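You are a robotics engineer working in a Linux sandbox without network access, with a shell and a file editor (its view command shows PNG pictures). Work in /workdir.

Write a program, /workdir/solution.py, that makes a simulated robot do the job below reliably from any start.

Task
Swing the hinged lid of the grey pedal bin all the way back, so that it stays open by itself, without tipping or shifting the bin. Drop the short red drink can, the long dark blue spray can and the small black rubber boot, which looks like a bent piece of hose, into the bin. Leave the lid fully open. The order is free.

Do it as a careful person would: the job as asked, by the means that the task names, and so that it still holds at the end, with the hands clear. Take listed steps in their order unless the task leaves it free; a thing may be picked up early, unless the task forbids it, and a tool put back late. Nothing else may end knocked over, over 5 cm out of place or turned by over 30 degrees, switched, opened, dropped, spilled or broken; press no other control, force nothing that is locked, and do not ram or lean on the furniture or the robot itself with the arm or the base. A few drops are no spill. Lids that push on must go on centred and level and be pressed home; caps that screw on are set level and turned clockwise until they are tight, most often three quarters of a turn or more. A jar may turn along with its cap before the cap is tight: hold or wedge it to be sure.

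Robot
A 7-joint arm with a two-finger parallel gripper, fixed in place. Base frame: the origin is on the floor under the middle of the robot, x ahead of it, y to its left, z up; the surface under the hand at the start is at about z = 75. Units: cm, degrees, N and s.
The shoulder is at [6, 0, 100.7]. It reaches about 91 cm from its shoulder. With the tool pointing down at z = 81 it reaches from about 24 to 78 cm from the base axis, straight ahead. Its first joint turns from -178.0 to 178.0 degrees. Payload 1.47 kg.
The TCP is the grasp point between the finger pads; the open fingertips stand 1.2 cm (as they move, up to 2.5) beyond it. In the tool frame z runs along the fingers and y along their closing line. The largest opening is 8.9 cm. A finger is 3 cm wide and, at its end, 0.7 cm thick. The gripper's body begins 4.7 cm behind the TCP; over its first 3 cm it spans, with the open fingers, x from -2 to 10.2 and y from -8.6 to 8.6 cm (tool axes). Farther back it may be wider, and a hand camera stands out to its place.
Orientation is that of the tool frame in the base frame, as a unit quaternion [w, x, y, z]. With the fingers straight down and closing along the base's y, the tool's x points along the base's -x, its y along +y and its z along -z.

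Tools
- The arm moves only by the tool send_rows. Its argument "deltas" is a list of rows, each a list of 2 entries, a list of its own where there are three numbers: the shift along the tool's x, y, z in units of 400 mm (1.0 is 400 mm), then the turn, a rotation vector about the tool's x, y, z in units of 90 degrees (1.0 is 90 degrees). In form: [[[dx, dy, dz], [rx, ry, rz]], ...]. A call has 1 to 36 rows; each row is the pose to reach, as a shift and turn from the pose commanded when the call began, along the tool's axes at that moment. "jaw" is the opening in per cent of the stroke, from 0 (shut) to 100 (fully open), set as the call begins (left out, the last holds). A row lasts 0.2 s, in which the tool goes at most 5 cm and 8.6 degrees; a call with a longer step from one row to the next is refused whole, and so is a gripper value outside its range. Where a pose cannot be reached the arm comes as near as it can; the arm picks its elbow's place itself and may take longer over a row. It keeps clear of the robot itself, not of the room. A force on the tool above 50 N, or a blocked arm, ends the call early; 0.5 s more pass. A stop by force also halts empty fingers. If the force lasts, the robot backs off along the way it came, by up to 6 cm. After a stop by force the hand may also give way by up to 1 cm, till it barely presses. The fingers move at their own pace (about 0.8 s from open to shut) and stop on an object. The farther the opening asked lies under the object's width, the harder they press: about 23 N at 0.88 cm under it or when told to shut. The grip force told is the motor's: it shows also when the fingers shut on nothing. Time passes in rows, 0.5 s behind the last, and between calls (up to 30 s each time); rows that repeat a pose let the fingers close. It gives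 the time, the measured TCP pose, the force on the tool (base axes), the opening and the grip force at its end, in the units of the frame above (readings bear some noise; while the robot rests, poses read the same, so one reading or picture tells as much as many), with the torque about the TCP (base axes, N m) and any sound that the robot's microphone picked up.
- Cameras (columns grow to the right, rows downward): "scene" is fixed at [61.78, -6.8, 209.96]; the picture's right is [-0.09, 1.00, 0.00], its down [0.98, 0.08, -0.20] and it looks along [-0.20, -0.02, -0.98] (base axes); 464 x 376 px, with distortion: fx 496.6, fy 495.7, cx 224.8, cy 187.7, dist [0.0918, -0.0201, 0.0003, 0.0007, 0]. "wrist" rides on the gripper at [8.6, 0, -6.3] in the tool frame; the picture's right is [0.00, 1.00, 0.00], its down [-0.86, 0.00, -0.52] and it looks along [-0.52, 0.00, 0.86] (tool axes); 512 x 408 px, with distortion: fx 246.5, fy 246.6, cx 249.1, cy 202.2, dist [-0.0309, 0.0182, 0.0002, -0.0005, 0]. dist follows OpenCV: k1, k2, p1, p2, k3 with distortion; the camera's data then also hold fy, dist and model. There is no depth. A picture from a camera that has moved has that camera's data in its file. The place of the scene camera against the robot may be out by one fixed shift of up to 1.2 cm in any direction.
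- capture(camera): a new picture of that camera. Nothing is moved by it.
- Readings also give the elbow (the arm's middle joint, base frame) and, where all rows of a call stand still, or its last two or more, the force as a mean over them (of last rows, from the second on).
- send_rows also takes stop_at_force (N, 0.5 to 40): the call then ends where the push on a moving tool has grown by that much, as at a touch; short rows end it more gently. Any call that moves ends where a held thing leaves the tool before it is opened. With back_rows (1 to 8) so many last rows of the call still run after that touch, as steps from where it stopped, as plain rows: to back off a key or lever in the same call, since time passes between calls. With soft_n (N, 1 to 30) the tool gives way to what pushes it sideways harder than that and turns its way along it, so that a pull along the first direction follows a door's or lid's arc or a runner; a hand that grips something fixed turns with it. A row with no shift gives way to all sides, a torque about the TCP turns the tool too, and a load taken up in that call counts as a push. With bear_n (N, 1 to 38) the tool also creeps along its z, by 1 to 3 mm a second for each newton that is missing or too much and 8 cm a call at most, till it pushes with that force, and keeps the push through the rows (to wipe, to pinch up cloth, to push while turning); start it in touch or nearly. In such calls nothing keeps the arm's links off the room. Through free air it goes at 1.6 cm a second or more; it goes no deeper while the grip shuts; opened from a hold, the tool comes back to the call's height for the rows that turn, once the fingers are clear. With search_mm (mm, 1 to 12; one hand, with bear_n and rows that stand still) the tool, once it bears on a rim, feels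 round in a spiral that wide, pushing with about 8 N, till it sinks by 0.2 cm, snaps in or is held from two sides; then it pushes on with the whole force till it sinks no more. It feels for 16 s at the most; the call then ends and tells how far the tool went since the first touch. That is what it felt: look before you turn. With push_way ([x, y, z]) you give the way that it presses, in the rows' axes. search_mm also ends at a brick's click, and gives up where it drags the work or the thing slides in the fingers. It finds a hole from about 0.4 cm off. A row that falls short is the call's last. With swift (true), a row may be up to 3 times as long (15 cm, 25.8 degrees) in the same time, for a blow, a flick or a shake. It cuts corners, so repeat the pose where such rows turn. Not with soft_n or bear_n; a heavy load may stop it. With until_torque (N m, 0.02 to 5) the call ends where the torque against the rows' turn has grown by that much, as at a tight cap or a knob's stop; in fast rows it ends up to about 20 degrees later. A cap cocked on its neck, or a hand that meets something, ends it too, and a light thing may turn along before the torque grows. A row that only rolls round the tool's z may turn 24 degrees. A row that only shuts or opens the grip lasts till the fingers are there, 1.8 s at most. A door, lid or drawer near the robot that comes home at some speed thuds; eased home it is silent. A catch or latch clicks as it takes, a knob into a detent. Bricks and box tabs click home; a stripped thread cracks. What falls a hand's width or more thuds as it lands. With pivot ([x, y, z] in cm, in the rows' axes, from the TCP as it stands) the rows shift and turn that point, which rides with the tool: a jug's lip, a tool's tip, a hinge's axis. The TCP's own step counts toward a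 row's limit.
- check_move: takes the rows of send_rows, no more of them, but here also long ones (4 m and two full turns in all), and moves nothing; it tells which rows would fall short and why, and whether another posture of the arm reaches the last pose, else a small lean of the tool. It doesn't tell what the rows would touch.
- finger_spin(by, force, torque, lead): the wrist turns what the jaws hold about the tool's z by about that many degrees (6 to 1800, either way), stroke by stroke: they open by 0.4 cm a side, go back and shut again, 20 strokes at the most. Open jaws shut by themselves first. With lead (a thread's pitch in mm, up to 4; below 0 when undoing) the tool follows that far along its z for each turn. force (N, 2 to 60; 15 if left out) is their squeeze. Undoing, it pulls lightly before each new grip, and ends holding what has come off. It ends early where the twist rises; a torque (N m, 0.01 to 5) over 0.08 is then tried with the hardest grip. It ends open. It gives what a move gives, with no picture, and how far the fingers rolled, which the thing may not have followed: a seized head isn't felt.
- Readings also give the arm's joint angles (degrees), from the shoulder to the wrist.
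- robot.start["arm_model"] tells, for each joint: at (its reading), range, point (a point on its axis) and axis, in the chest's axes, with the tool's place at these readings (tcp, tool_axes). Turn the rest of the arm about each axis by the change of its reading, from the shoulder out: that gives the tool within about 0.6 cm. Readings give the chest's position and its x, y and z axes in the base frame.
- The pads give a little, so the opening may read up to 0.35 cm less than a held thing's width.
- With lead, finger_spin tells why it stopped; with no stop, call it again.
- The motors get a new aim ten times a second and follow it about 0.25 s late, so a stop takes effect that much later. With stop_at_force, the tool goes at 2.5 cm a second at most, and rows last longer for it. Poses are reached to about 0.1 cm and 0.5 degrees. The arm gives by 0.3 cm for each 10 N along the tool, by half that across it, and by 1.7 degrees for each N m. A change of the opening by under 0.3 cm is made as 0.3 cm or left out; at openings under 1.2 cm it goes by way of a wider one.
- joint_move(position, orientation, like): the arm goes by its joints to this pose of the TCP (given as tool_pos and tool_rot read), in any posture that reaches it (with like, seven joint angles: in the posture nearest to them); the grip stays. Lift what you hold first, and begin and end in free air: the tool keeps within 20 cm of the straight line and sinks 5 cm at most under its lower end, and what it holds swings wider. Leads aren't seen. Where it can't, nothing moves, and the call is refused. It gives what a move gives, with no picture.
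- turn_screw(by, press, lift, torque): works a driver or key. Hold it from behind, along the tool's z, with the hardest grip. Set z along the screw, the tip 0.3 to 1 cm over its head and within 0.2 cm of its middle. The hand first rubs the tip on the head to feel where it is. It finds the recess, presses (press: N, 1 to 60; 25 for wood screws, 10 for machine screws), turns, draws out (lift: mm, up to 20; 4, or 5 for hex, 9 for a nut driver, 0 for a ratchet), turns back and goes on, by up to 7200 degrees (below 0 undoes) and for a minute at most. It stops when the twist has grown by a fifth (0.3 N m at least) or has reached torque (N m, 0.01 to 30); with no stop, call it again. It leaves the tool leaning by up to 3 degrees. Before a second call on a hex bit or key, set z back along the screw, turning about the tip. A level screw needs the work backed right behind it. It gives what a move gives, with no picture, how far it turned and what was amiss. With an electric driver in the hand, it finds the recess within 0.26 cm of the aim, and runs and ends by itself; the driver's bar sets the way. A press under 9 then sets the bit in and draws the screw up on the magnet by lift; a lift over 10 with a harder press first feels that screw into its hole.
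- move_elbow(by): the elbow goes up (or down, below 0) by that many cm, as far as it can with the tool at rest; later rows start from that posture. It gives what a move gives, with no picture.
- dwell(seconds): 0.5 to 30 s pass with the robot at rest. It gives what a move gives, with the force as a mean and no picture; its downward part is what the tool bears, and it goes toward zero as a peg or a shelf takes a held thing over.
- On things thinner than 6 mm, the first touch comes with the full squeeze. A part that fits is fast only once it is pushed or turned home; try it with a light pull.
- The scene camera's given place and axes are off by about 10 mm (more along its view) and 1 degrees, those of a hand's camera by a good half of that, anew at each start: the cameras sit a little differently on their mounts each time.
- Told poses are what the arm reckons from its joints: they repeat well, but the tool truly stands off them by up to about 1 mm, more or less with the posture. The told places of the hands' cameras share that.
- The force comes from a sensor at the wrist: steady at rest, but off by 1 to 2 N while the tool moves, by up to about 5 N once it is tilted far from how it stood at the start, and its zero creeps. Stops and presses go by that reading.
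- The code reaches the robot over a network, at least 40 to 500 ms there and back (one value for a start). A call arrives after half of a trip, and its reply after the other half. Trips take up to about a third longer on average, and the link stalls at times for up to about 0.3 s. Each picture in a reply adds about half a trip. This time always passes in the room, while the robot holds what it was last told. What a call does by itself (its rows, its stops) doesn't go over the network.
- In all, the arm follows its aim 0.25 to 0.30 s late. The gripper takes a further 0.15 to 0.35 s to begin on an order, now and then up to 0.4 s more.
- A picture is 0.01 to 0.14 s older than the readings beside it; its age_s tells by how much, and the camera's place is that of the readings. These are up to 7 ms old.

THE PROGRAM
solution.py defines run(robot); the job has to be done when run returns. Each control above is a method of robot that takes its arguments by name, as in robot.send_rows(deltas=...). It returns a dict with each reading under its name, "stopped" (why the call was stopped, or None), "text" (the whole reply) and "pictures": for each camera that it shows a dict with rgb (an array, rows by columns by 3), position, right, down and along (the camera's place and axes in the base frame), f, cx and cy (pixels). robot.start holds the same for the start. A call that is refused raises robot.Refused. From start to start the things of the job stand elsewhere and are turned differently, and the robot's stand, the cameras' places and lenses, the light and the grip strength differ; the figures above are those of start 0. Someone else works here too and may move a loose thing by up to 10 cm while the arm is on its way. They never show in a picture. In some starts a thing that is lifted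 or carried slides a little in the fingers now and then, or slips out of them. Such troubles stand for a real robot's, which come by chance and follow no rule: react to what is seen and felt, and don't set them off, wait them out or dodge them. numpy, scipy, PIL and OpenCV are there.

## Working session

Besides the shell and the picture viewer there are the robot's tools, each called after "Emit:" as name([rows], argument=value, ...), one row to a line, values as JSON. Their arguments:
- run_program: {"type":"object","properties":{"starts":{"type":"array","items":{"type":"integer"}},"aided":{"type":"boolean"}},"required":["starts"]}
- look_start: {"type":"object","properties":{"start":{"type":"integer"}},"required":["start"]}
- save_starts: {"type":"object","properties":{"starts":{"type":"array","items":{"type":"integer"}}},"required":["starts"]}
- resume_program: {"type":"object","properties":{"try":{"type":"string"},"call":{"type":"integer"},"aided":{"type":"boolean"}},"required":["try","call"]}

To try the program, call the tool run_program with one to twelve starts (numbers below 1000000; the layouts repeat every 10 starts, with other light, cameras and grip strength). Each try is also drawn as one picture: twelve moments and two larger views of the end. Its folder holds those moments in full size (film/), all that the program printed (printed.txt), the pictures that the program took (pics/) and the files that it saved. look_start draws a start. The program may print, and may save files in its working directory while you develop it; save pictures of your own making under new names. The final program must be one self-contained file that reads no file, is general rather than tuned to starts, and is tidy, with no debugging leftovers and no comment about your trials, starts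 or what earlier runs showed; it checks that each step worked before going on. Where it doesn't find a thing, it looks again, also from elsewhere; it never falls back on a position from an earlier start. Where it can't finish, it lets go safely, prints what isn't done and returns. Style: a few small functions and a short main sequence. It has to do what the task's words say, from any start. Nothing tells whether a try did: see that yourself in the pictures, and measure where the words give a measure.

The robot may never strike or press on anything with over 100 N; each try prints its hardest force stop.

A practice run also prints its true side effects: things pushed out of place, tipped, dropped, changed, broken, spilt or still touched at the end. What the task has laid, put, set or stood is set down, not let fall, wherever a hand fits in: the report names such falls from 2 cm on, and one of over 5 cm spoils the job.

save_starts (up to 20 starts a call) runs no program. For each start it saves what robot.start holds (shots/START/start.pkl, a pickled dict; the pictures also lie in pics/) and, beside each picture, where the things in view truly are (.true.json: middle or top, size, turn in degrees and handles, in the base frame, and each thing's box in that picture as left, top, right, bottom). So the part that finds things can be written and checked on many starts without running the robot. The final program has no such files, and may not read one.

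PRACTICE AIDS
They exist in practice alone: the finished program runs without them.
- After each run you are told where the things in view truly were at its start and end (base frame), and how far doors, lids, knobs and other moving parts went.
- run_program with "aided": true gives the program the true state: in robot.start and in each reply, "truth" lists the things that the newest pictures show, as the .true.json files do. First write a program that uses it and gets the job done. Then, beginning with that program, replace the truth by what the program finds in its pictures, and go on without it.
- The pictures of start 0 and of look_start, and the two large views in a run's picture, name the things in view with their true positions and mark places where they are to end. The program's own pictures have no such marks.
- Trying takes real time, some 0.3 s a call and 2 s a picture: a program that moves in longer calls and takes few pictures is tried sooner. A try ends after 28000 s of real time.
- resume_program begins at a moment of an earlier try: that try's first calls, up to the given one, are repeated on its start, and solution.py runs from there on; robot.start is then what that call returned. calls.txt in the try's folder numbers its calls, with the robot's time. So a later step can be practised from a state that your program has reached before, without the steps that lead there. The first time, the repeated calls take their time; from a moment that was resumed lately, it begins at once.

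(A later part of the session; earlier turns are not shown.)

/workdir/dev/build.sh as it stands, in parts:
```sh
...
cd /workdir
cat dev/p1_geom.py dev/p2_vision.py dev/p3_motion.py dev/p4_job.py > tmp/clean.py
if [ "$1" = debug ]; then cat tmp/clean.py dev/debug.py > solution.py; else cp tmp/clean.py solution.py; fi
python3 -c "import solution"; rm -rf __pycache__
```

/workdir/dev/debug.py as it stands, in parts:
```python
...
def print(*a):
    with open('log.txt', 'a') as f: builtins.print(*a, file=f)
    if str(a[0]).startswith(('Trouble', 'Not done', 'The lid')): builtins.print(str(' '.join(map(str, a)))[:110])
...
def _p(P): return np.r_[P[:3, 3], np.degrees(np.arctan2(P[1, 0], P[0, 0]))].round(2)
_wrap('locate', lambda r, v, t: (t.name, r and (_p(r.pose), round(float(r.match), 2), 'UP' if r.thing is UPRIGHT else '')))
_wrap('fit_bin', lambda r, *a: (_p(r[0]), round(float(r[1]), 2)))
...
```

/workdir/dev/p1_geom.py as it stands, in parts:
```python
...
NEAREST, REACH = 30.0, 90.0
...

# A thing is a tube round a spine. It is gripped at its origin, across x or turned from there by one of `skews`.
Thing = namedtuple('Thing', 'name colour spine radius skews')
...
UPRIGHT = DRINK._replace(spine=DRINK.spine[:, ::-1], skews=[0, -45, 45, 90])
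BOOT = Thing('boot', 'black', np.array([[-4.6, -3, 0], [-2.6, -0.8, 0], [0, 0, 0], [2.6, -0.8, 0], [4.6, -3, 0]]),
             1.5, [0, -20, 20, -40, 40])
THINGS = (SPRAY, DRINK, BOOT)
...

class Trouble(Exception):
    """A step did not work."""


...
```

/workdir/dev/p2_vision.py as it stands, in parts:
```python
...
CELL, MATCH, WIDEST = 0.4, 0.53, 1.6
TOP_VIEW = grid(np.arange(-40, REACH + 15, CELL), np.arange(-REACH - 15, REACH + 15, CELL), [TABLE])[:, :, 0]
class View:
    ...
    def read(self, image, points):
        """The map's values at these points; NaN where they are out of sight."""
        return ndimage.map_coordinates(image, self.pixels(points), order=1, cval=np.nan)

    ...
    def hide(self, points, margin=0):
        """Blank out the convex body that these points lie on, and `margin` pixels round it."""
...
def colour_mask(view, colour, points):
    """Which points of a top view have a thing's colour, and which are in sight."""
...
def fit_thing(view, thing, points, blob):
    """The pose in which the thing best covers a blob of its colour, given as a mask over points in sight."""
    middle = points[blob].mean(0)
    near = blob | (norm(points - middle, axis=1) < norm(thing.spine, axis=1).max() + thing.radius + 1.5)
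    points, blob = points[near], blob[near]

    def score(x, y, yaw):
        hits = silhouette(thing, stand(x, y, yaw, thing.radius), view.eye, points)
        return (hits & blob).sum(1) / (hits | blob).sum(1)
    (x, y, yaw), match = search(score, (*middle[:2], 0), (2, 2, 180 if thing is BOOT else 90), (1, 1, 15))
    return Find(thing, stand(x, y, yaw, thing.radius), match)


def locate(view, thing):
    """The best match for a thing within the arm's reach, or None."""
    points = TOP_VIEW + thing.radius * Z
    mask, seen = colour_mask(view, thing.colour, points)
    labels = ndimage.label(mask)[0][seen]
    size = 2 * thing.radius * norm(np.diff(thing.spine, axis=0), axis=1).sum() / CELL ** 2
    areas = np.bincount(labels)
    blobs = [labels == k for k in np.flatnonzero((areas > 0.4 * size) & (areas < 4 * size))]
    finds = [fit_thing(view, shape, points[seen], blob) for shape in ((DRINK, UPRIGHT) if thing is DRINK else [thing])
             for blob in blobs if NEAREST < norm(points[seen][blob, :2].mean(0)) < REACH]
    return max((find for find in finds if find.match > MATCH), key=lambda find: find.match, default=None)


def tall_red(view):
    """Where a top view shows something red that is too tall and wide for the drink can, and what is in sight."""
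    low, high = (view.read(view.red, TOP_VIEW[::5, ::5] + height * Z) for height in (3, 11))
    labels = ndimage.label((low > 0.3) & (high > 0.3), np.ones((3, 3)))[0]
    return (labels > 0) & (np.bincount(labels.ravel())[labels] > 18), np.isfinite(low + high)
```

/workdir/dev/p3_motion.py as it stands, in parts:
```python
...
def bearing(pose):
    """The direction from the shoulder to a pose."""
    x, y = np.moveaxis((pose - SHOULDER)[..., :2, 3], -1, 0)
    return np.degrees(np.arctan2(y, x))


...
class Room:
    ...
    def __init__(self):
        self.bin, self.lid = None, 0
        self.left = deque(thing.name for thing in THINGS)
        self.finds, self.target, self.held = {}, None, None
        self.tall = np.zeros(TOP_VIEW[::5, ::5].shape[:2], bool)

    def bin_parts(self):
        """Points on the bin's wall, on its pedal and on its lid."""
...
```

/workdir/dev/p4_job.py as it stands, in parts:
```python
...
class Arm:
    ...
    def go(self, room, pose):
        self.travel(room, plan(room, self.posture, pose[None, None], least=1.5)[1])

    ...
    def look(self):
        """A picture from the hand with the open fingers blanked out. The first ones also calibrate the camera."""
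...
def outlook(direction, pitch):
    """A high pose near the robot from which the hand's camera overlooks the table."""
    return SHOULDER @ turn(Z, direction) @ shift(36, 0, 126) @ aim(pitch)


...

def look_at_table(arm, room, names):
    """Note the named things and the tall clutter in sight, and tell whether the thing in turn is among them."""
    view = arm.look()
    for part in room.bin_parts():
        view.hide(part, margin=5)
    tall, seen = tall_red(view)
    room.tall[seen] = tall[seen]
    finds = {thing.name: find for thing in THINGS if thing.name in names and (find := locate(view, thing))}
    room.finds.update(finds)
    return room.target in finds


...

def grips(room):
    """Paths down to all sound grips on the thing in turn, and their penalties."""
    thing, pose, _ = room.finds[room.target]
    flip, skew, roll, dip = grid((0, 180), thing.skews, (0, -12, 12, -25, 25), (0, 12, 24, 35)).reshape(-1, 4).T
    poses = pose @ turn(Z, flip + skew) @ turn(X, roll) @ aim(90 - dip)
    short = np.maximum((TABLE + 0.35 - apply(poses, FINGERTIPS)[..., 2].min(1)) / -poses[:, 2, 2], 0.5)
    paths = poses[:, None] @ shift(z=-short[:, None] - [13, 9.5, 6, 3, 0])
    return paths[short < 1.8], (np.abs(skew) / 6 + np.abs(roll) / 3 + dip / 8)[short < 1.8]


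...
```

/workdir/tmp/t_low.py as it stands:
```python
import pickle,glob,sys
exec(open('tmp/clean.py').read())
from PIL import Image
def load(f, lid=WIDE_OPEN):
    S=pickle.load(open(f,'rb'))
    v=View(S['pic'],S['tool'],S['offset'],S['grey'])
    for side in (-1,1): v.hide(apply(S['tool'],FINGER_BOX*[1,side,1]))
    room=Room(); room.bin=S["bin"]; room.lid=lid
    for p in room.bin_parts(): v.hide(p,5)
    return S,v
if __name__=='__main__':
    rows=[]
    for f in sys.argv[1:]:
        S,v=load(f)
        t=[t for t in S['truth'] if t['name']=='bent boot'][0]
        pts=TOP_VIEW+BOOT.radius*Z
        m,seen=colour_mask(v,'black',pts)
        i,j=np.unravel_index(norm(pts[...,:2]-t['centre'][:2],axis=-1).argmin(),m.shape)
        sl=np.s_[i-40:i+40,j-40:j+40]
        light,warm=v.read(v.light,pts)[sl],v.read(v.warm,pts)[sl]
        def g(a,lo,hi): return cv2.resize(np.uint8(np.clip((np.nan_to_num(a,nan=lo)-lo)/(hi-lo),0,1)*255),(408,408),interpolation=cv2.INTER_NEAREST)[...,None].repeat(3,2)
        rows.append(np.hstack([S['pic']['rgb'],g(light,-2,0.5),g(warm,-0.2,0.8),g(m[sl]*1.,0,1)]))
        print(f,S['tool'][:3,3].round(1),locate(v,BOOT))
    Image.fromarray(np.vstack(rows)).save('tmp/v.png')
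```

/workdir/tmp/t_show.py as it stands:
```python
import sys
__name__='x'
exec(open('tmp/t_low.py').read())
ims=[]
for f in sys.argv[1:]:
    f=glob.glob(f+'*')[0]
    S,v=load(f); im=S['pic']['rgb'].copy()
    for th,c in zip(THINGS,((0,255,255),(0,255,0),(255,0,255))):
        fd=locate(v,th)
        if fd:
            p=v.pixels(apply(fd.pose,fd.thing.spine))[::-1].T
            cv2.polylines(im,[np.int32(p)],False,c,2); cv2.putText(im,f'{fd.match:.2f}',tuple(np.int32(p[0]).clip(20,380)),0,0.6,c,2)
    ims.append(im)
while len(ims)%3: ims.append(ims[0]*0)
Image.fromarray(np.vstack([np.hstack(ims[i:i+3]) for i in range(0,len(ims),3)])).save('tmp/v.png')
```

Emit:
run_program(starts=[20,21,22,23,24,25,26,27,28,29], aided=true)

```text
start 20: the program ran to its end; ended at 234 s after 113 calls; force stops 0; side effects: none; picture: runs/012_start20/film.png
truly, at the start (base frame, cm): pedal bin lid middle [59.9, -25.0, 111.3], turned to -0.0 degrees (shut 0.0, open 94.0); drink can middle [41.4, 12.1, 78.2], turned 74.0 degrees; bent boot middle [53.3, 11.2, 76.4], turned 128.0 degrees; spray can middle [65.7, 19.2, 77.8], turned 73.0 degrees
truly, at the end (base frame, cm): pedal bin lid middle [74.8, -25.0, 122.4], turned to 94.0 degrees (shut 0.0, open 94.0); drink can middle [59.0, -24.2, 101.3], turned -22.0 degrees; bent boot middle [67.4, -28.1, 78.8], turned 37.0 degrees; spray can middle [58.1, -24.0, 87.7], turned -72.0 degrees
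truly, parts that move: pedal bin lid turns from 0 (shut) to 94 (open) degrees: -0 at the start, -0 to 94 on the way, 94 at the end; pedal turns from 0 (shut) to 6 (open) degrees: -0 at the start, -0 to -0 on the way, -0 at the end

start 21: the program ran to its end; ended at 267 s after 129 calls; force stops 0; side effects: none; picture: runs/012_start21/film.png
truly, at the start (base frame, cm): pedal bin lid middle [59.9, -15.0, 111.3], turned to -0.0 degrees (shut 0.0, open 94.0); drink can middle [59.8, 30.4, 78.2], turned 129.0 degrees; bent boot middle [44.6, 29.9, 76.4], turned -68.0 degrees; spray can middle [58.9, 6.2, 77.8], turned 16.0 degrees
truly, at the end (base frame, cm): pedal bin lid middle [74.8, -15.0, 122.4], turned to 94.0 degrees (shut 0.0, open 94.0); drink can middle [67.5, -15.1, 80.5], turned 97.0 degrees; waste bin top [60.0, -15.0, 77.4], turned -90.0 degrees; bent boot middle [62.3, -19.4, 79.7], turned 101.0 degrees; spray can middle [58.6, -17.3, 82.9], turned -32.0 degrees
truly, parts that move: pedal bin lid turns from 0 (shut) to 94 (open) degrees: -0 at the start, -0 to 94 on the way, 94 at the end; pedal turns from 0 (shut) to 6 (open) degrees: -0 at the start, -0 to -0 on the way, -0 at the end
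Trouble with the spray can: the held thing left the tool; the commanded pose is now the measured one.

start 22: the program ran to its end; ended at 206 s after 115 calls; force stops 0; side effects: none; picture: runs/012_start22/film.png
truly, at the start (base frame, cm): pedal bin lid middle [59.9, -20.0, 111.3], turned to -0.0 degrees (shut 0.0, open 94.0); drink can middle [45.4, 18.0, 78.2], turned 58.0 degrees; bent boot middle [61.2, 28.7, 76.4], turned 95.0 degrees; spray can middle [71.3, 0.0, 77.8], turned 164.0 degrees
truly, at the end (base frame, cm): pedal bin lid middle [74.8, -20.0, 122.4], turned to 94.0 degrees (shut 0.0, open 94.0); drink can middle [52.2, -22.9, 80.7], turned 27.0 degrees; bent boot middle [58.2, -13.5, 78.8], turned -148.0 degrees; spray can middle [63.3, -20.3, 87.4], turned -177.0 degrees
truly, parts that move: pedal bin lid turns from 0 (shut) to 94 (open) degrees: -0 at the start, -0 to 94 on the way, 94 at the end; pedal turns from 0 (shut) to 6 (open) degrees: -0 at the start, -0 to -0 on the way, -0 at the end

start 23: the program ran to its end; ended at 201 s after 106 calls; force stops 0; side effects: none; picture: runs/012_start23/film.png
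truly, at the start (base frame, cm): pedal bin lid middle [54.9, -25.0, 111.3], turned to -0.0 degrees (shut 0.0, open 94.0); drink can middle [46.9, 4.8, 78.2], turned -8.0 degrees; bent boot middle [42.6, 25.6, 76.4], turned 153.0 degrees; spray can middle [71.0, 5.7, 77.8], turned 178.0 degrees
truly, at the end (base frame, cm): pedal bin lid middle [69.8, -25.0, 122.4], turned to 94.0 degrees (shut 0.0, open 94.0); drink can middle [60.0, -23.6, 80.6], turned -79.0 degrees; waste bin top [55.0, -25.0, 77.4], turned -90.0 degrees; bent boot middle [61.0, -28.4, 80.0], turned 4.0 degrees; spray can middle [52.2, -20.6, 88.0], turned -85.0 degrees
truly, parts that move: pedal bin lid turns from 0 (shut) to 94 (open) degrees: -0 at the start, -0 to 94 on the way, 94 at the end; pedal turns from 0 (shut) to 6 (open) degrees: -0 at the start, -0 to -0 on the way, -0 at the end

start 24: the program ran to its end; ended at 242 s after 128 calls; force stops 0; side effects: none; picture: runs/012_start24/film.png
truly, at the start (base frame, cm): pedal bin lid middle [28.2, -56.5, 111.3], turned to -0.0 degrees (shut 0.0, open 94.0); drink can middle [44.8, -25.6, 78.2], turned -111.0 degrees; bent boot middle [63.1, -20.9, 76.4], turned 111.0 degrees; spray can middle [58.1, -57.2, 77.8], turned 136.0 degrees
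truly, at the end (base frame, cm): pedal bin lid middle [38.7, -67.0, 122.4], turned to 94.0 degrees (shut 0.0, open 94.0); drink can middle [33.2, -56.7, 80.5], turned 30.0 degrees; bent boot middle [23.5, -63.8, 78.8], turned -17.0 degrees; spray can middle [26.8, -53.4, 87.7], turned -75.0 degrees
truly, parts that move: pedal bin lid turns from 0 (shut) to 94 (open) degrees: -0 at the start, -0 to 94 on the way, 94 at the end; pedal turns from 0 (shut) to 6 (open) degrees: -0 at the start, -0 to -0 on the way, -0 at the end

start 25: the program ran to its end; ended at 193 s after 105 calls; force stops 0; side effects: none; picture: runs/012_start25/film.png
truly, at the start (base frame, cm): pedal bin lid middle [59.9, -20.0, 111.3], turned to -0.0 degrees (shut 0.0, open 94.0); drink can middle [46.0, 0.1, 78.2], turned -178.0 degrees; bent boot middle [52.1, 44.3, 76.4], turned 113.0 degrees; spray can middle [64.9, 22.6, 77.8], turned -72.0 degrees
truly, at the end (base frame, cm): pedal bin lid middle [74.8, -20.0, 122.4], turned to 94.0 degrees (shut 0.0, open 94.0); drink can middle [60.1, -26.8, 80.6], turned 34.0 degrees; bent boot middle [66.9, -16.8, 78.8], turned 149.0 degrees; spray can middle [57.4, -19.4, 87.7], turned -26.0 degrees
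truly, parts that move: pedal bin lid turns from 0 (shut) to 94 (open) degrees: -0 at the start, -0 to 94 on the way, 94 at the end; pedal turns from 0 (shut) to 6 (open) degrees: -0 at the start, -0 to -0 on the way, -0 at the end

start 26: the program ran to its end; ended at 216 s after 112 calls; force stops 0; side effects: none; picture: runs/012_start26/film.png
truly, at the start (base frame, cm): pedal bin lid middle [59.9, -15.0, 111.3], turned to -0.0 degrees (shut 0.0, open 94.0); drink can middle [57.4, 13.2, 78.2], turned 36.0 degrees; bent boot middle [65.5, 41.4, 76.4], turned -178.0 degrees; spray can middle [80.0, 10.3, 77.8], turned -148.0 degrees
truly, at the end (base frame, cm): pedal bin lid middle [74.8, -15.0, 122.4], turned to 94.0 degrees (shut 0.0, open 94.0); drink can middle [54.3, -9.2, 80.7], turned 155.0 degrees; bent boot middle [66.8, -17.9, 78.9], turned 52.0 degrees; spray can middle [59.4, -14.5, 80.2], turned -154.0 degrees
truly, parts that move: pedal bin lid turns from 0 (shut) to 94 (open) degrees: -0 at the start, -0 to 94 on the way, 94 at the end; pedal turns from 0 (shut) to 6 (open) degrees: -0 at the start, -0 to -0 on the way, -0 at the end

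start 27: the program ran to its end; ended at 262 s after 149 calls; force stops 0; side effects: none; picture: runs/012_start27/film.png
truly, at the start (base frame, cm): pedal bin lid middle [59.9, -20.0, 111.3], turned to -0.0 degrees (shut 0.0, open 94.0); drink can middle [71.6, 2.0, 78.2], turned 78.0 degrees; bent boot middle [45.4, 28.5, 76.4], turned -83.0 degrees; spray can middle [59.1, 15.6, 77.8], turned -169.0 degrees
truly, at the end (base frame, cm): pedal bin lid middle [74.8, -20.0, 122.4], turned to 94.0 degrees (shut 0.0, open 94.0); drink can middle [59.4, -27.2, 80.6], turned -18.0 degrees; bent boot middle [66.0, -23.8, 78.8], turned -92.0 degrees; spray can middle [57.1, -18.8, 87.7], turned -30.0 degrees
truly, parts that move: pedal bin lid turns from 0 (shut) to 94 (open) degrees: -0 at the start, -0 to 94 on the way, 94 at the end; pedal turns from 0 (shut) to 6 (open) degrees: -0 at the start, -0 to -0 on the way, -0 at the end
Trouble with the boot: stopped in row 7: the held thing left the tool; the commanded pose is now the measured 
Trouble with the boot: no longer where it was seen.

start 28: the program ran to its end; ended at 276 s after 126 calls; force stops 0; side effects: none; picture: runs/012_start28/film.png
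truly, at the start (base frame, cm): pedal bin lid middle [56.5, 21.1, 111.3], turned to -0.0 degrees (shut 0.0, open 94.0); drink can middle [31.1, 23.6, 78.2], turned -104.0 degrees; bent boot middle [18.6, 38.2, 76.4], turned -72.0 degrees; spray can middle [25.7, 54.7, 77.8], turned -52.0 degrees
truly, at the end (base frame, cm): pedal bin lid middle [67.0, 31.7, 122.4], turned to 94.0 degrees (shut 0.0, open 94.0); drink can middle [54.9, 28.1, 80.6], turned -103.0 degrees; bent boot middle [55.0, 13.9, 81.8], turned -141.0 degrees; spray can middle [54.6, 20.3, 87.7], turned 54.0 degrees
truly, parts that move: pedal bin lid turns from 0 (shut) to 94 (open) degrees: -0 at the start, -0 to 94 on the way, 94 at the end; pedal turns from 0 (shut) to 6 (open) degrees: -0 at the start, -0 to -0 on the way, -0 at the end
Trouble with the spray can: stopped in row 5: the held thing left the tool; the commanded pose is now the meas

start 29: the program ran to its end; ended at 250 s after 117 calls; force stops 0; side effects: none; picture: runs/012_start29/film.png
truly, at the start (base frame, cm): pedal bin lid middle [60.0, 24.7, 111.3], turned to -0.0 degrees (shut 0.0, open 94.0); drink can middle [44.8, 38.0, 78.2], turned 71.0 degrees; bent boot middle [27.9, 55.7, 76.4], turned -82.0 degrees; spray can middle [62.2, 51.9, 77.8], turned 41.0 degrees
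truly, at the end (base frame, cm): pedal bin lid middle [70.6, 35.2, 122.4], turned to 94.0 degrees (shut 0.0, open 94.0); drink can middle [53.7, 19.6, 80.7], turned -121.0 degrees; bent boot middle [63.6, 17.4, 82.4], turned -95.0 degrees; spray can middle [62.6, 26.6, 87.3], turned 21.0 degrees
truly, parts that move: pedal bin lid turns from 0 (shut) to 94 (open) degrees: -0 at the start, -0 to 94 on the way, 94 at the end; pedal turns from 0 (shut) to 6 (open) degrees: -0 at the start, -0 to -0 on the way, -0 at the end
```

```bash
cd /workdir && for s in 21 27 28; do echo == $s; grep -B7 -A9 "^Trouble" runs/012_start$s/log.txt | grep -v "^ locate\|^ route" | sed "s/T=\[[^]]*\]//; s/('pedal[^)]*),\? \?//g; s/array//g" | cut -c1-230; done
```

```text
== 21
   send_ t=94.9 p=[58.6  6.5 78.9] q=[ 33  28 -20 115 -25  40  18] F=[0.2, 0.2, 0.5]  gap=8.88 stop=None 
   send_ t=97.9 p=[58.5  6.5 78.9] q=[ 33  28 -20 115 -25  40  18] F=[0.3, -0.2, 0.4]  gap=5.51 stop=None 
   send_ t=100.2 p=[57.  11.7 90.7] q=[ 38  16 -18 110 -24  59  18] F=[0.1, 0.2, -0.4]  gap=5.51 stop=None 
 plan 0.2s (([ 59.06, -14.66, 115.45]), 'z', ([ 0.91, -0.31, -0.26]), 'x', ([ 0.25, -0.08,  0.97]), ([-26., -22.,   8., 128.,  -8.,  -1.,  11.]))
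   joint t=104.6 p=[ 56.6  10.5 116.6] q=[ 17 -18  -2 117 -14  46  11] dq=0.6 F=[0.8, 0.2, 0.2]  gap=2.92 stop=the held thing left the tool; the commanded pose is now the measured one ['heard: thud', 'stopped: the held thing left 
   send_ t=106.8 p=[ 56.6  10.5 116.5] q=[ 17 -18  -2 117 -14  46  11] F=[0.8, 0.2, 0.1]  gap=0.0 stop=None 
Trouble with the spray can: the held thing left the tool; the commanded pose is now the measured one.
   send_ t=109.0 p=[ 56.6  10.5 116.5] q=[ 17 -18  -2 117 -14  46  11] F=[0.6, 0.2, 0.2]  gap=0.0 stop=None 
   send_ t=112.2 p=[ 56.6  10.5 116.5] q=[ 17 -18  -2 117 -14  46  11] F=[0.8, 0.2, 0.1]  gap=8.83 stop=None 
 plan 0.0s (([ 46.14, -15.35, 134.  ]), 'z', ([ 0.93,  0.02, -0.37]), 'x', ([0.37, 0.01, 0.93]), ([ 18., -49., -28., 125., -10.,  33., -13.]))
   joint t=114.9 p=[ 46.2 -15.3 134. ] q=[ -3 -43 -17 124  20  34 -34] dq=29.5 F=[1.0, 0.2, -0.1]  gap=8.83 stop=None 
   cap 9 wrist check_lid [('drink', [59.8, 30.4, 78.2], 129.0, 0), ('waste', [60.0, -15.0, 77.4], -90.0, None), ('bent ', [44.6, 29.9, 76.4], -68.0, 11), ('spray', [65.9, 2.5, 77.8], -27.0, 47)]
 fit_bin 0.1s (([ 60.24, -15.12,  75.  ,   1.23]), 0.89)
 plan 0.0s (([ 37.21,  17.94, 126.  ]), 'z', ([ 0.58,  0.33, -0.74]), 'x', ([0.64, 0.37, 0.67]), ([ 30., -47.,  -0., 125.,  -0.,  60.,   0.]))
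== 27
 plan 0.1s (([47.3 , 28.16, 77.85]), 'z', ([ 0.,  0., -1.]), 'x', ([0.09, 1.  , 0.  ]), ([ 34.,   9.,   0., 116.,  -0.,  55., -51.]))
   send_ t=176.8 p=[47.2 28.2 83.8] q=[ 34  15   1 120  -1  44 -51] F=[0.4, 0.2, 0.1]  gap=8.88 stop=None 
   cap 17 wrist look_at_table [('drink', [63.7, -20.4, 80.6], -27.0, 148), ('bent ', [45.4, 28.5, 76.4], -83.0, 11), ('spray', [57.1, -18.8, 87.7], -29.0, 90), ('casin', [71.2, 54.0, 75.9], -95.0, 0)]
   send_ t=180.4 p=[47.4 28.6 77.9] q=[ 33  23   1 121  -1  36 -49] F=[-0.2, 0.3, 0.2]  gap=8.88 stop=None 
   send_ t=183.2 p=[47.4 28.6 77.9] q=[ 33  23   1 121  -1  36 -50] F=[0.0, 0.2, 2.3]  gap=2.57 stop=None 
   send_ t=185.2 p=[47.4 28.5 90.8] q=[ 32  10   2 115  -1  56 -50] F=[-0.1, -0.1, -0.1]  gap=0.0 stop=stopped in row 7: the held thing left the tool; the commanded pose is now the measured one ['stopped in row 7: the held thing l
Trouble with the boot: stopped in row 7: the held thing left the tool; the commanded pose is now the measured one.
   send_ t=188.1 p=[47.4 28.5 90.8] q=[ 32  10   2 115   0  55 -50] F=[0.2, 0.3, 0.2]  gap=0.0 stop=None 
   send_ t=191.1 p=[47.4 28.5 90.8] q=[ 32  10   2 115   0  55 -50] F=[0.2, 0.3, 0.2]  gap=8.88 stop=None 
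 plan 0.0s (([ 45.88, -19.95, 134.  ]), 'z', ([ 0.93,  0.01, -0.37]), 'x', ([0.37, 0.01, 0.93]), ([  6., -43., -27., 121.,  13.,  35., -33.]))
   joint t=193.3 p=[ 57.3   6.9 114.2] q=[ 17 -16 -11 118   7  45 -42] dq=1.6 F=[-0.4, 0.1, -0.1]  gap=8.88 stop=None 
   joint t=195.4 p=[ 46.  -19.9 133.9] q=[  5 -43 -27 121  13  35 -34] dq=0.6 F=[0.3, 0.6, -0.4]  gap=8.88 stop=None 
   cap 18 wrist check_lid [('drink', [63.7, -20.4, 80.6], -27.0, 148), ('bent ', [48.3, 27.8, 77.7], 122.0, 106), ('spray', [57.1, -18.8, 87.7], -29.0, 90)]
 fit_bin 0.1s (([ 59.81, -19.7 ,  75.  ,   0.87]), 0.9)
 plan 0.0s (([ 35.64,  20.44, 126.  ]), 'z', ([ 0.55,  0.38, -0.74]), 'x', ([0.61, 0.42, 0.67]), ([ 35., -47.,   0., 125.,  -0.,  60.,   0.]))
--
   cap 22 wrist look_at_table [('drink', [63.7, -20.4, 80.6], -27.0, 148), ('bent ', [48.3, 27.8, 77.7], 122.0, 106), ('spray', [57.1, -18.8, 87.7], -29.0, 90)]
 plan 0.1s (([27.25, 21.77, 77.85]), 'z', ([ 0.,  0., -1.]), 'x', ([0.62, 0.78, 0.  ]), ([ 46., -29.,  -0., 154.,  -0.,  55.,  -6.]))
   joint t=210.8 p=[27.2 21.8 90.9] q=[ 45 -29   0 154   0  55  -6] dq=0.5 F=[0.0, 0.2, -0.1]  gap=8.88 stop=None 
   cap 23 wrist look_at_table [('drink', [63.7, -20.4, 80.6], -27.0, 148), ('bent ', [48.3, 27.8, 77.7], 122.0, 106), ('spray', [57.1, -18.8, 87.7], -29.0, 90)]
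Trouble with the boot: no longer where it was seen.
   send_ t=213.2 p=[27.2 21.8 90.9] q=[ 45 -29   0 154   0  55  -6] F=[0.0, 0.2, -0.1]  gap=8.88 stop=None 
 plan 0.0s (([ 45.81, -19.91, 134.  ]), 'z', ([ 0.93,  0.01, -0.37]), 'x', ([0.37, 0.01, 0.93]), ([ 22., -50., -35., 121., -12.,  35., -16.]))
   joint t=215.5 p=[ 45.9 -19.8 134. ] q=[ 21 -50 -35 122 -11  35 -16] dq=1.2 F=[0.3, 0.6, -0.4]  gap=8.88 stop=None 
   cap 24 wrist check_lid [('drink', [63.7, -20.4, 80.6], -27.0, 148), ('bent ', [48.3, 27.8, 77.7], 122.0, 106), ('spray', [57.1, -18.8, 87.7], -29.0, 90)]
 fit_bin 0.1s (([ 59.84, -19.67,  75.  ,   0.87]), 0.9)
 plan 0.0s (([ 31.15,  25.76, 126.  ]), 'z', ([ 0.47,  0.48, -0.74]), 'x', ([0.52, 0.53, 0.67]), ([ 46., -47.,  -0., 125.,  -0.,  60.,   0.]))
   joint t=218.1 p=[ 31.1  25.7 126.1] q=[ 44 -48   0 125   1  60  -1] dq=1.3 F=[-0.2, 0.1, -0.7]  gap=8.88 stop=None 
== 28
 plan 0.1s (([25.54, 54.89, 78.3 ]), 'z', ([-0.,  0., -1.]), 'x', ([-0.62,  0.78,  0.  ]), ([ 59.,  25.,  14.,  94.,  -7.,  62., -54.]))
   send_ t=99.4 p=[25.5 54.9 84.3] q=[ 59  30  14  98  -8  53 -52] F=[0.1, -0.2, 0.3]  gap=8.89 stop=None 
   cap 7 wrist look_at_table [('drink', [31.1, 23.6, 78.2], -104.0, 0), ('bent ', [18.6, 38.2, 76.4], -72.0, 11), ('spray', [25.7, 54.7, 77.8], -52.0, 0), ('switc', [37.6, 87.7, 75.7], -178.0, 0), ('basin', [39.1, 90.4, 81.0], -45
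   send_ t=103.8 p=[25.3 55.3 78.2] q=[ 60  36  13  99 -11  46 -51] F=[0.2, -0.1, 0.3]  gap=8.89 stop=None 
   send_ t=106.8 p=[25.3 55.3 78.3] q=[ 60  36  13  99 -11  46 -51] F=[0.2, 0.3, 0.3]  gap=5.51 stop=None 
   send_ t=108.6 p=[25.4 55.2 86.4] q=[ 58  28  15  97  -8  55 -52] F=[0.1, 0.1, -0.2]  gap=1.79 stop=stopped in row 5: the held thing left the tool; the commanded pose is now the measured one ['stopped in row 5: the held thing le
Trouble with the spray can: stopped in row 5: the held thing left the tool; the commanded pose is now the measured one.
   send_ t=110.0 p=[25.4 55.2 91.2] q=[ 57  25  16  93  -8  62 -53] F=[0.0, 0.1, -0.2]  gap=0.0 stop=None 
   send_ t=112.3 p=[25.4 55.2 91.3] q=[ 57  25  16  93  -8  62 -53] F=[0.0, 0.0, 0.2]  gap=0.0 stop=None 
   send_ t=115.7 p=[25.4 55.2 91.3] q=[ 57  25  16  93  -8  62 -53] F=[-0.1, 0.0, 0.1]  gap=8.89 stop=None 
 plan 0.0s (([ 46.96,  11.44, 134.  ]), 'z', ([ 0.65,  0.66, -0.37]), 'x', ([0.26, 0.27, 0.93]), ([ 48., -46., -27., 122.,  13.,  38., -35.]))
   joint t=117.6 p=[ 42.8  40.3 117. ] q=[ 52 -10  -5 108   3  50 -44] dq=0.3 F=[0.2, 0.3, 0.5]  gap=8.89 stop=None 
   joint t=119.5 p=[ 46.9  11.4 134. ] q=[ 20 -39 -12 120  41  47 -54] dq=28.0 F=[0.2, 0.2, 0.3]  gap=8.89 stop=None 
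   cap 8 wrist check_lid [('drink', [31.1, 23.6, 78.2], -104.0, 0), ('waste', [56.6, 21.2, 77.4], -45.0, None), ('bent ', [18.6, 38.2, 76.4], -72.0, 11), ('spray', [26.7, 55.8, 77.8], -52.0, 34)]
 fit_bin 0.1s (([56.7 , 21.49, 75.  , 45.74]), 0.89)
```

View /workdir/runs/012_start21/film.png

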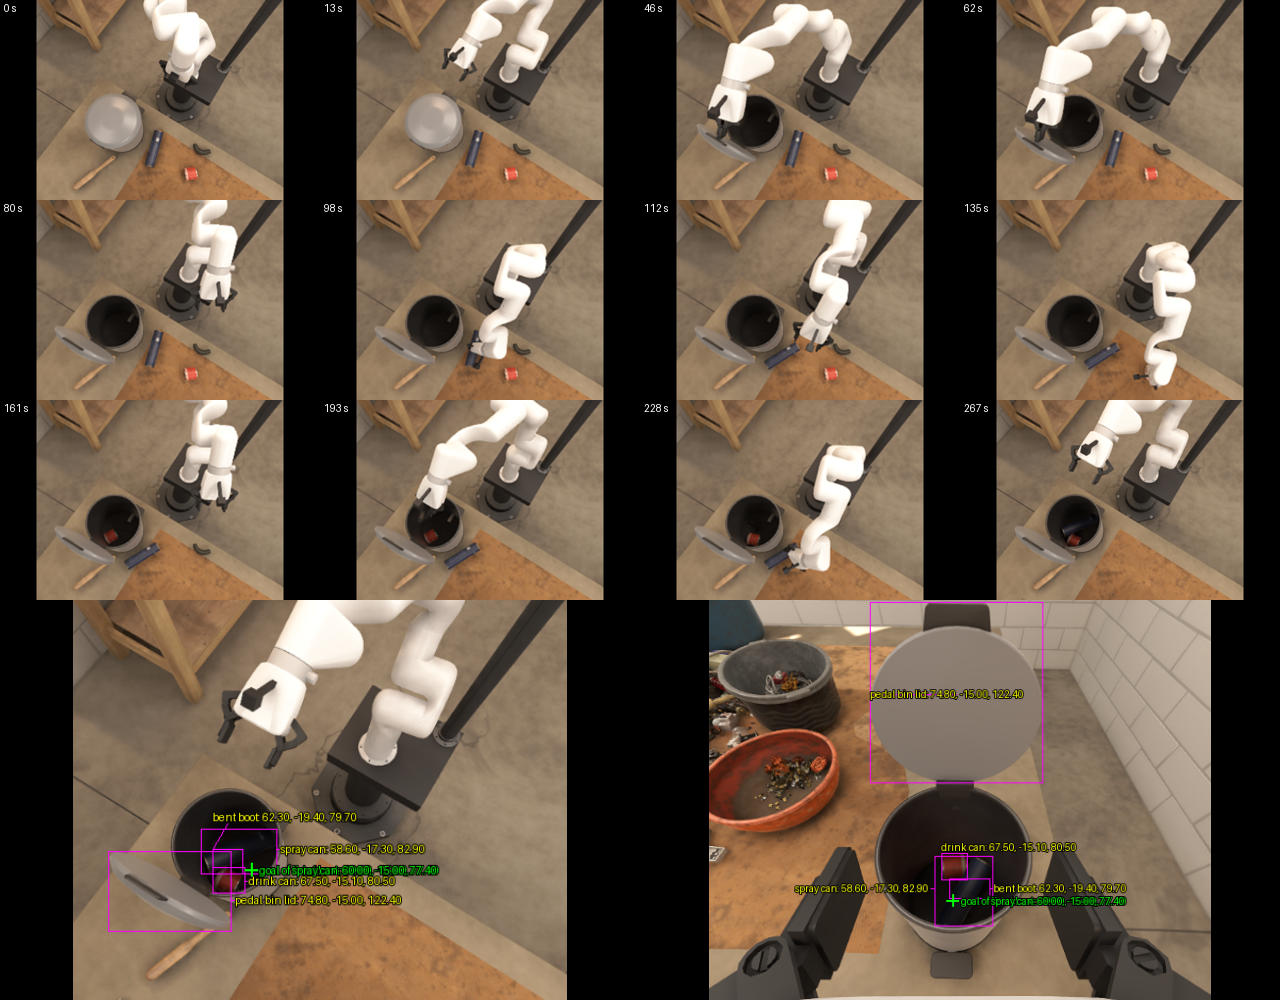

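```bash
cd /workdir && sed -n '/cap 18 /,$p' runs/012_start27/log.txt | grep -v "^ route\|^   joint\|^ plan" | sed "s/T=\[[^]]*\]//; s/('pedal[^)]*),\? \?//g; s/array//g; s/('drink[^)]*),\? \?//g;s/('spray[^)]*),\? \?//g" | cut -c1-200; R=runs/012_start27; python3 tmp/t_show.py $R/snap_{19,20,21,22,23,25,26,27,28}
```

```text
   cap 18 wrist check_lid [('bent ', [48.3, 27.8, 77.7], 122.0, 106), ]
 fit_bin 0.1s (([ 59.81, -19.7 ,  75.  ,   0.87]), 0.9)
   cap 19 wrist look_at_table [('bent ', [48.3, 27.8, 77.7], 122.0, 106), ]
 locate 0.2s ('boot', (([ 49.18,  27.91,  76.5 , -63.33]), 0.63, ''))
   cap 20 wrist look_at_table [('bent ', [48.3, 27.8, 77.7], 122.0, 106), ('casin', [71.2, 54.0, 75.9], -95.0, 0)]
 locate 0.2s ('boot', (([ 49.45,  28.49,  76.5 , -51.67]), 0.72, ''))
   cap 21 wrist look_at_table [('bent ', [48.3, 27.8, 77.7], 122.0, 106), ('casin', [71.2, 54.0, 75.9], -95.0, 0)]
 locate 0.3s ('boot', (([  32.14,   23.7 ,   76.5 , -138.33]), 0.75, ''))
   cap 22 wrist look_at_table [('bent ', [48.3, 27.8, 77.7], 122.0, 106), ]
 locate 0.2s ('boot', (([27.25, 21.77, 76.5 , 51.67]), 0.62, ''))
   cap 23 wrist look_at_table [('bent ', [48.3, 27.8, 77.7], 122.0, 106), ]
 locate 0.2s ('boot', None)
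Trouble with the boot: no longer where it was seen.
   send_ t=213.2 p=[27.2 21.8 90.9] q=[ 45 -29   0 154   0  55  -6] F=[0.0, 0.2, -0.1]  gap=8.88 stop=None 
   cap 24 wrist check_lid [('bent ', [48.3, 27.8, 77.7], 122.0, 106), ]
 fit_bin 0.1s (([ 59.84, -19.67,  75.  ,   0.87]), 0.9)
   cap 25 wrist look_at_table [('bent ', [48.3, 27.8, 77.7], 122.0, 106), ]
 locate 0.2s ('boot', (([ 49.1 ,  28.06,  76.5 , -61.67]), 0.64, ''))
   cap 26 wrist look_at_table [('bent ', [48.3, 27.8, 77.7], 122.0, 106), ('casin', [71.2, 54.0, 75.9], -95.0, 0)]
 locate 0.2s ('boot', (([ 49.5 ,  28.1 ,  76.5 , -56.67]), 0.72, ''))
   send_ t=226.9 p=[49.4 28.1 83.8] q=[ 32  18   1 116  -1  46 -90] F=[0.1, 0.1, 0.1]  gap=8.88 stop=None 
   cap 27 wrist look_at_table [('bent ', [48.3, 27.8, 77.7], 122.0, 106), ('casin', [71.2, 54.0, 75.9], -95.0, 0)]
 locate 0.2s ('boot', (([ 49.35,  28.6 ,  76.5 , -45.  ]), 0.71, ''))
   send_ t=230.4 p=[49.3 28.6 77.9] q=[ 32  26   2 117  -1  38 -90] F=[0.1, 0.2, 0.1]  gap=8.88 stop=None 
   send_ t=233.3 p=[49.4 28.6 77.9] q=[ 32  25   2 117  -1  38 -90] F=[-0.1, 0.7, 1.4]  gap=2.31 stop=None 
   send_ t=235.3 p=[49.3 28.6 90.8] q=[ 30  13   3 111  -1  56 -90] F=[0.7, 0.3, -0.5]  gap=2.31 stop=None 
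   send_ t=249.9 p=[ 58.4 -21.  111.9] q=[-20 -12  -2 125   4  22  -7] F=[-0.2, 0.3, -1.1]  gap=2.31 stop=None 
   send_ t=252.7 p=[ 58.4 -21.  111.9] q=[-20 -12  -2 125   4  22  -7] F=[-0.2, 0.3, -0.7]  gap=8.88 stop=None ['heard: thud']
   send_ t=254.3 p=[ 58.2 -21.  121.8] q=[-20 -13  -2 110   3  38  -5] F=[-1.0, 0.1, -1.1]  gap=8.88 stop=None 
   cap 28 wrist look_at_table [('bent ', [66.0, -23.8, 78.8], -92.0, 11), ]
 locate 0.1s ('boot', None)
   send_ t=259.4 p=[ 36.1  19.8 126.1] q=[ 33 -47   0 125   0  60   0] F=[-0.6, -0.1, -0.1]  gap=8.88 stop=None 
   cap 29 wrist check_lid [('bent ', [66.0, -23.8, 78.8], -92.0, 11), ]
 fit_bin 0.0s (([ 59.77, -19.7 ,  75.  ,   0.87]), 0.9)
```

View /workdir/tmp/v.png

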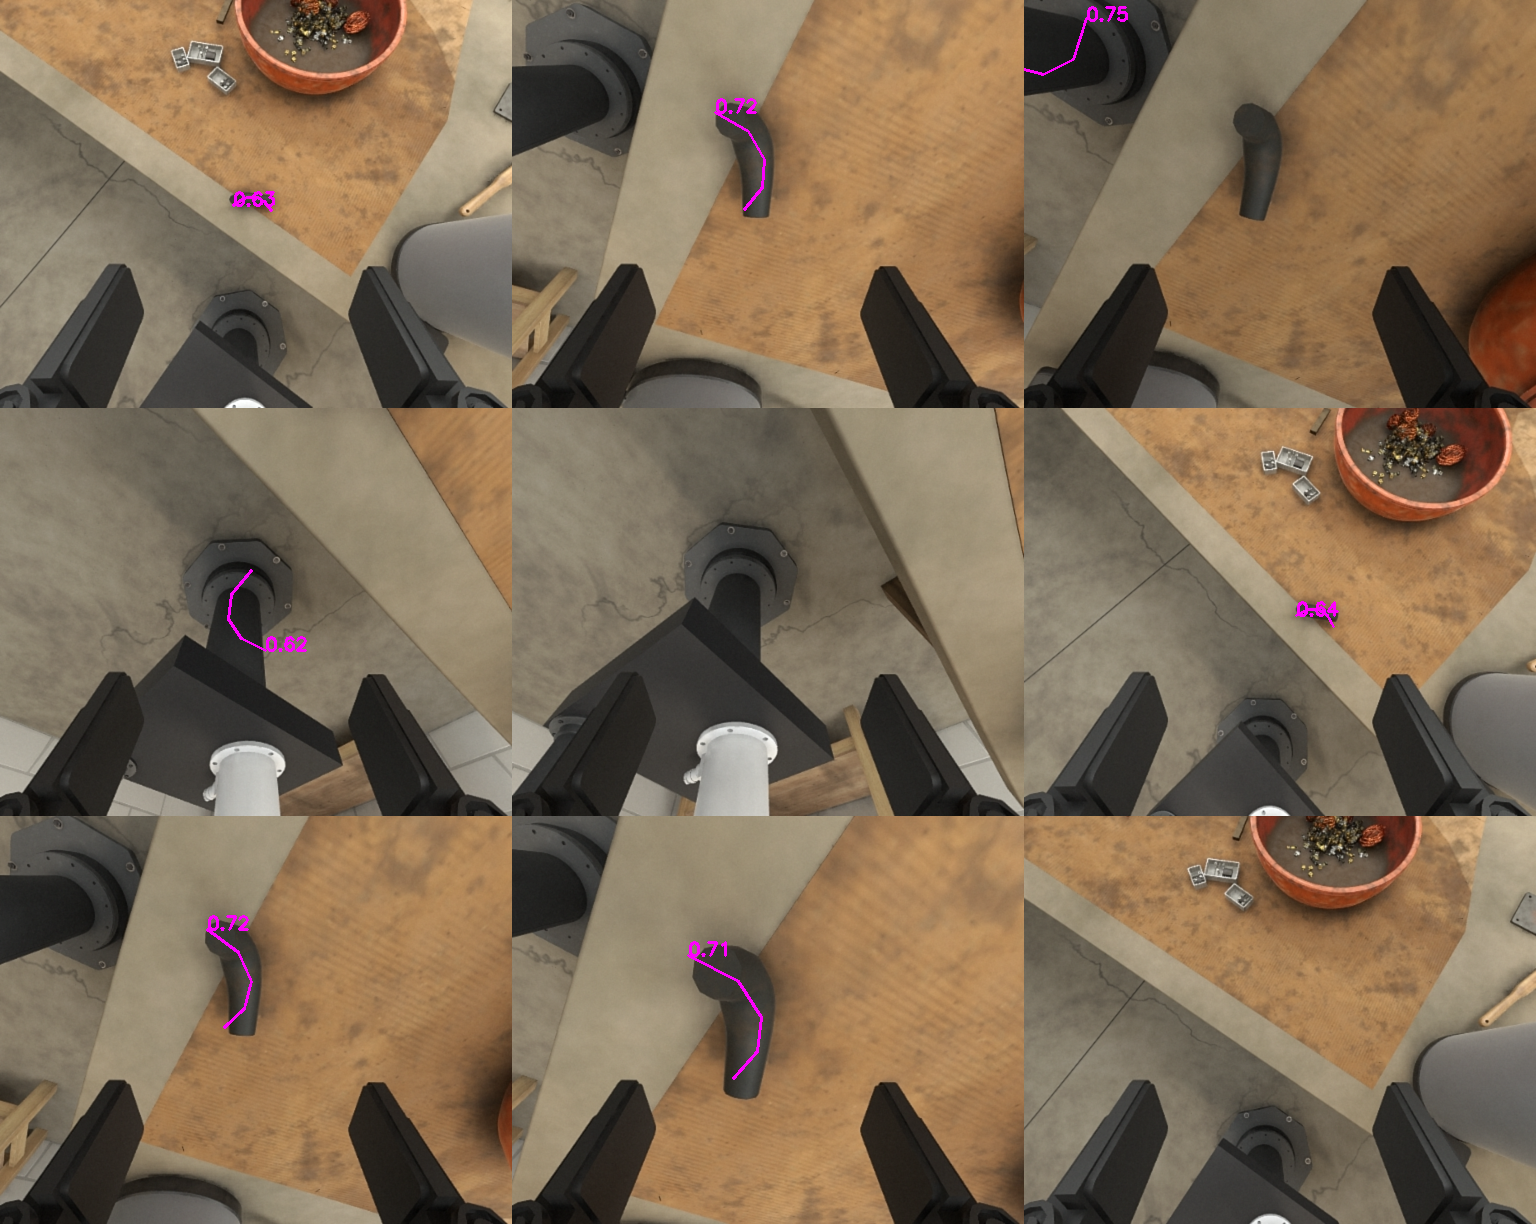

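```bash
cd /workdir && python3 - <<'E'
def sub(f, a, b):
    s=open(f).read(); assert s.count(a)==1,(f,a,s.count(a)); open(f,'w').write(s.replace(a,b))
f='dev/p1_geom.py'
s=open(f).read()
a=s.index('# A thing is a tube'); b=s.index('class Trouble')
s=s[:a]+'''# A thing at rest is a tube round a spine. It is gripped at its origin, across x or turned from there by a skew.
Thing = namedtuple('Thing', 'name colour radius spine skews')
SHAPES = (Thing('drink can', 'red', 3.25, [(-2.4, 0, 0), (2.4, 0, 0)], [0, 90]),
          Thing('drink can', 'red', 3.25, [(0, 0, -2.4), (0, 0, 2.4)], [0, -45, 45, 90]),
          Thing('boot', 'black', 1.5, [(-4.6, -3, 0), (-2.6, -0.8, 0), (0, 0, 0), (2.6, -0.8, 0), (4.6, -3, 0)],
                [0, -20, 20, -40, 40]),
          Thing('boot', 'black', 1.5, [(-4.8, 0, 0), (0, 0, 0), (2.6, 0, 1.3), (4.2, 0, 4)], [0, -20, 20]),
          Thing('spray can', 'blue', 2.8, [(-10, 0, 0), (10, 0, 0)], [0]))
Find = namedtuple('Find', 'thing pose match')
Held = namedtuple('Held', 'thing pose path')


'''+s[b:]
open(f,'w').write(s)
f='dev/p2_vision.py'
sub(f,"(2, 2, 180 if thing is BOOT else 90)","(2, 2, 180 if len(thing.spine) > 2 else 90)")
s=open(f).read()
a=s.index('def locate'); b=s.index('def tall_red')
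s=s[:a]+'''def matches(view, thing):
    """How the thing fits each blob of its colour and size within the arm's reach."""
    points = TOP_VIEW + thing.radius * Z
    mask, seen = colour_mask(view, thing.colour, points)
    points, labels = points[seen], ndimage.label(mask)[0][seen]
    size = 2 * thing.radius * norm(np.diff(thing.spine, axis=0), axis=1).sum() / CELL ** 2
    areas = np.bincount(labels)
    blobs = [labels == label for label in np.flatnonzero((areas > 0.4 * size) & (areas < 4 * size))]
    return [fit_thing(view, thing, points, blob) for blob in blobs if NEAREST < norm(points[blob, :2].mean(0)) < REACH]


def locate(view, name, last=None):
    """The best match for a thing, or None. A match counts for less the farther it lies from the last one."""
    def merit(find):
        return find.match - (norm((find.pose - last.pose)[:3, 3]) / 50 if last else 0)
    finds = [find for thing in SHAPES if thing.name == name for find in matches(view, thing)]
    return max((find for find in finds if merit(find) > MATCH), key=merit, default=None)


'''+s[b:]
open(f,'w').write(s)
sub('dev/p3_motion.py','deque(thing.name for thing in THINGS)','deque(dict.fromkeys(thing.name for thing in SHAPES))')
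f='dev/p4_job.py'
s=open(f).read()
a=s.index('def look_at_table'); b=s.index('def grips')
s=s[:a]+'''def look_at_table(arm, room):
    """A picture from the hand with the bin blanked out; tall clutter in it is noted."""
    view = arm.look()
    for part in room.bin_parts():
        view.hide(part, margin=5)
    tall, seen = tall_red(view)
    room.tall[seen] = tall[seen]
    return view


def survey(arm, room, sides):
    """Tell whether the thing in turn shows where it was last seen, or else at these angles from the bin."""
    last = room.finds.pop(room.target, None)
    for direction in ([bearing(last.pose)] if last else []) + [bearing(room.bin) + side for side in sides]:
        with suppress(Trouble):
            arm.go(room, outlook(direction, 48))
        view = look_at_table(arm, room)
        room.finds.update({name: find for name in room.left if (find := locate(view, name))})
        if room.target in room.finds:
            return True
    return False


def look_at_target(arm, room):
    find = locate(look_at_table(arm, room), room.target, room.finds[room.target])
    if not find:
        raise Trouble('no longer where it was seen')
    room.finds[room.target] = find


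'''+s[b:]
open(f,'w').write(s)
sub('dev/debug.py',"lambda r, v, t: (t.name, r and (_p(r.pose), round(float(r.match), 2), 'UP' if r.thing is UPRIGHT else ''))","lambda r, v, t, *a: (t, r and (_p(r.pose), round(float(r.match), 2), 'shape', SHAPES.index(r.thing)))")
E
dev/build.sh debug; cat > tmp/t_rock.py <<'E'
import sys
__name__='x'
exec(open('tmp/t_low.py').read())
V=[load(glob.glob(f'runs/012_start27/snap_{n}*')[0])[1] for n in (19,20,21,25,26,27)]
for sp in ([(-4.6, -3, 0), (-2.6, -0.8, 0), (0, 0, 0), (2.6, -0.8, 0), (4.6, -3, 0)],
  [(-4.8, 0, 0), (0, 0, 0), (2.6, 0, 1.3), (4.2, 0, 4)],
  [(-5.5, 0, 0), (0, 0, 0), (2.6, 0, 1.3), (3.6, 0, 4)],
  [(-5.5, 0, 0), (0, 0, 0), (2.2, 0, 1.5), (2.8, 0, 4.5)],
  [(-5.3, 0, 1.2),(-2.7,0,0), (0, 0, 0), (2.2, 0, 1.6), (3.3, 0, 4.4)],
  [(-5.8, 0, 0), (0, 0, 0), (2.6, 0.5, 1.3), (3.6, 1.2, 4)],
  [(-5.8, 0, 0), (0, 0, 0), (2.6, -0.5, 1.3), (3.6, -1.2, 4)],
  ):
    th=SHAPES[2]._replace(spine=sp)
    o=[]
    for v in V:
        m=[f for f in matches(v,th) if norm(f.pose[:2,3]-[48.3,27.8])<5]
        o.append(f"{m[0].match:.2f} {m[0].pose[:2,3].round(1)} {np.degrees(np.arctan2(m[0].pose[1,0],m[0].pose[0,0])):.0f}" if m else '-')
    print(*o,sep=' | ')
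E
python3 tmp/t_rock.py
```

```text
0.63 [49.2 27.9] -63 | 0.72 [49.4 28.5] -52 | 0.70 [49.6 28.4] -53 | 0.64 [49.1 28.1] -62 | 0.72 [49.5 28.1] -57 | 0.71 [49.3 28.6] -45
0.79 [47.8 28.2] 127 | 0.79 [48.3 28.3] -52 | 0.80 [48.5 28.2] -53 | 0.83 [48.3 27.4] -58 | 0.79 [48.4 28.3] -53 | 0.68 [47.7 29.2] -50
0.78 [49.  26.8] -57 | 0.79 [48.8 27.6] -53 | 0.81 [48.8 27.6] -55 | 0.79 [47.4 29.4] 120 | 0.80 [48.8 27.5] -55 | 0.70 [48.3 28.4] -53
0.74 [47.3 29.4] 123 | 0.79 [49.1 27.2] -53 | 0.80 [49.1 27.1] -53 | 0.81 [49.  26.6] -57 | 0.79 [49.1 27.1] -53 | 0.72 [48.6 27.8] -52
0.72 [47.5 28.7] 127 | 0.79 [48.6 27.9] -52 | 0.80 [48.6 28. ] -53 | 0.79 [48.5 27.1] -58 | 0.79 [48.7 27.8] -53 | 0.73 [48.2 28.5] -50
0.83 [48.5 27.1] -57 | 0.76 [47.8 29.2] 122 | 0.76 [47.9 29.1] 122 | 0.79 [47.1 29.4] 123 | 0.77 [47.9 29.1] 120 | 0.71 [48.  28.6] 122
0.79 [49.1 26.6] -55 | 0.75 [47.9 29. ] 122 | 0.76 [47.9 29.2] 120 | 0.86 [47.4 28.7] 123 | 0.76 [47.7 29.3] 122 | 0.69 [47.7 29.4] 122
```

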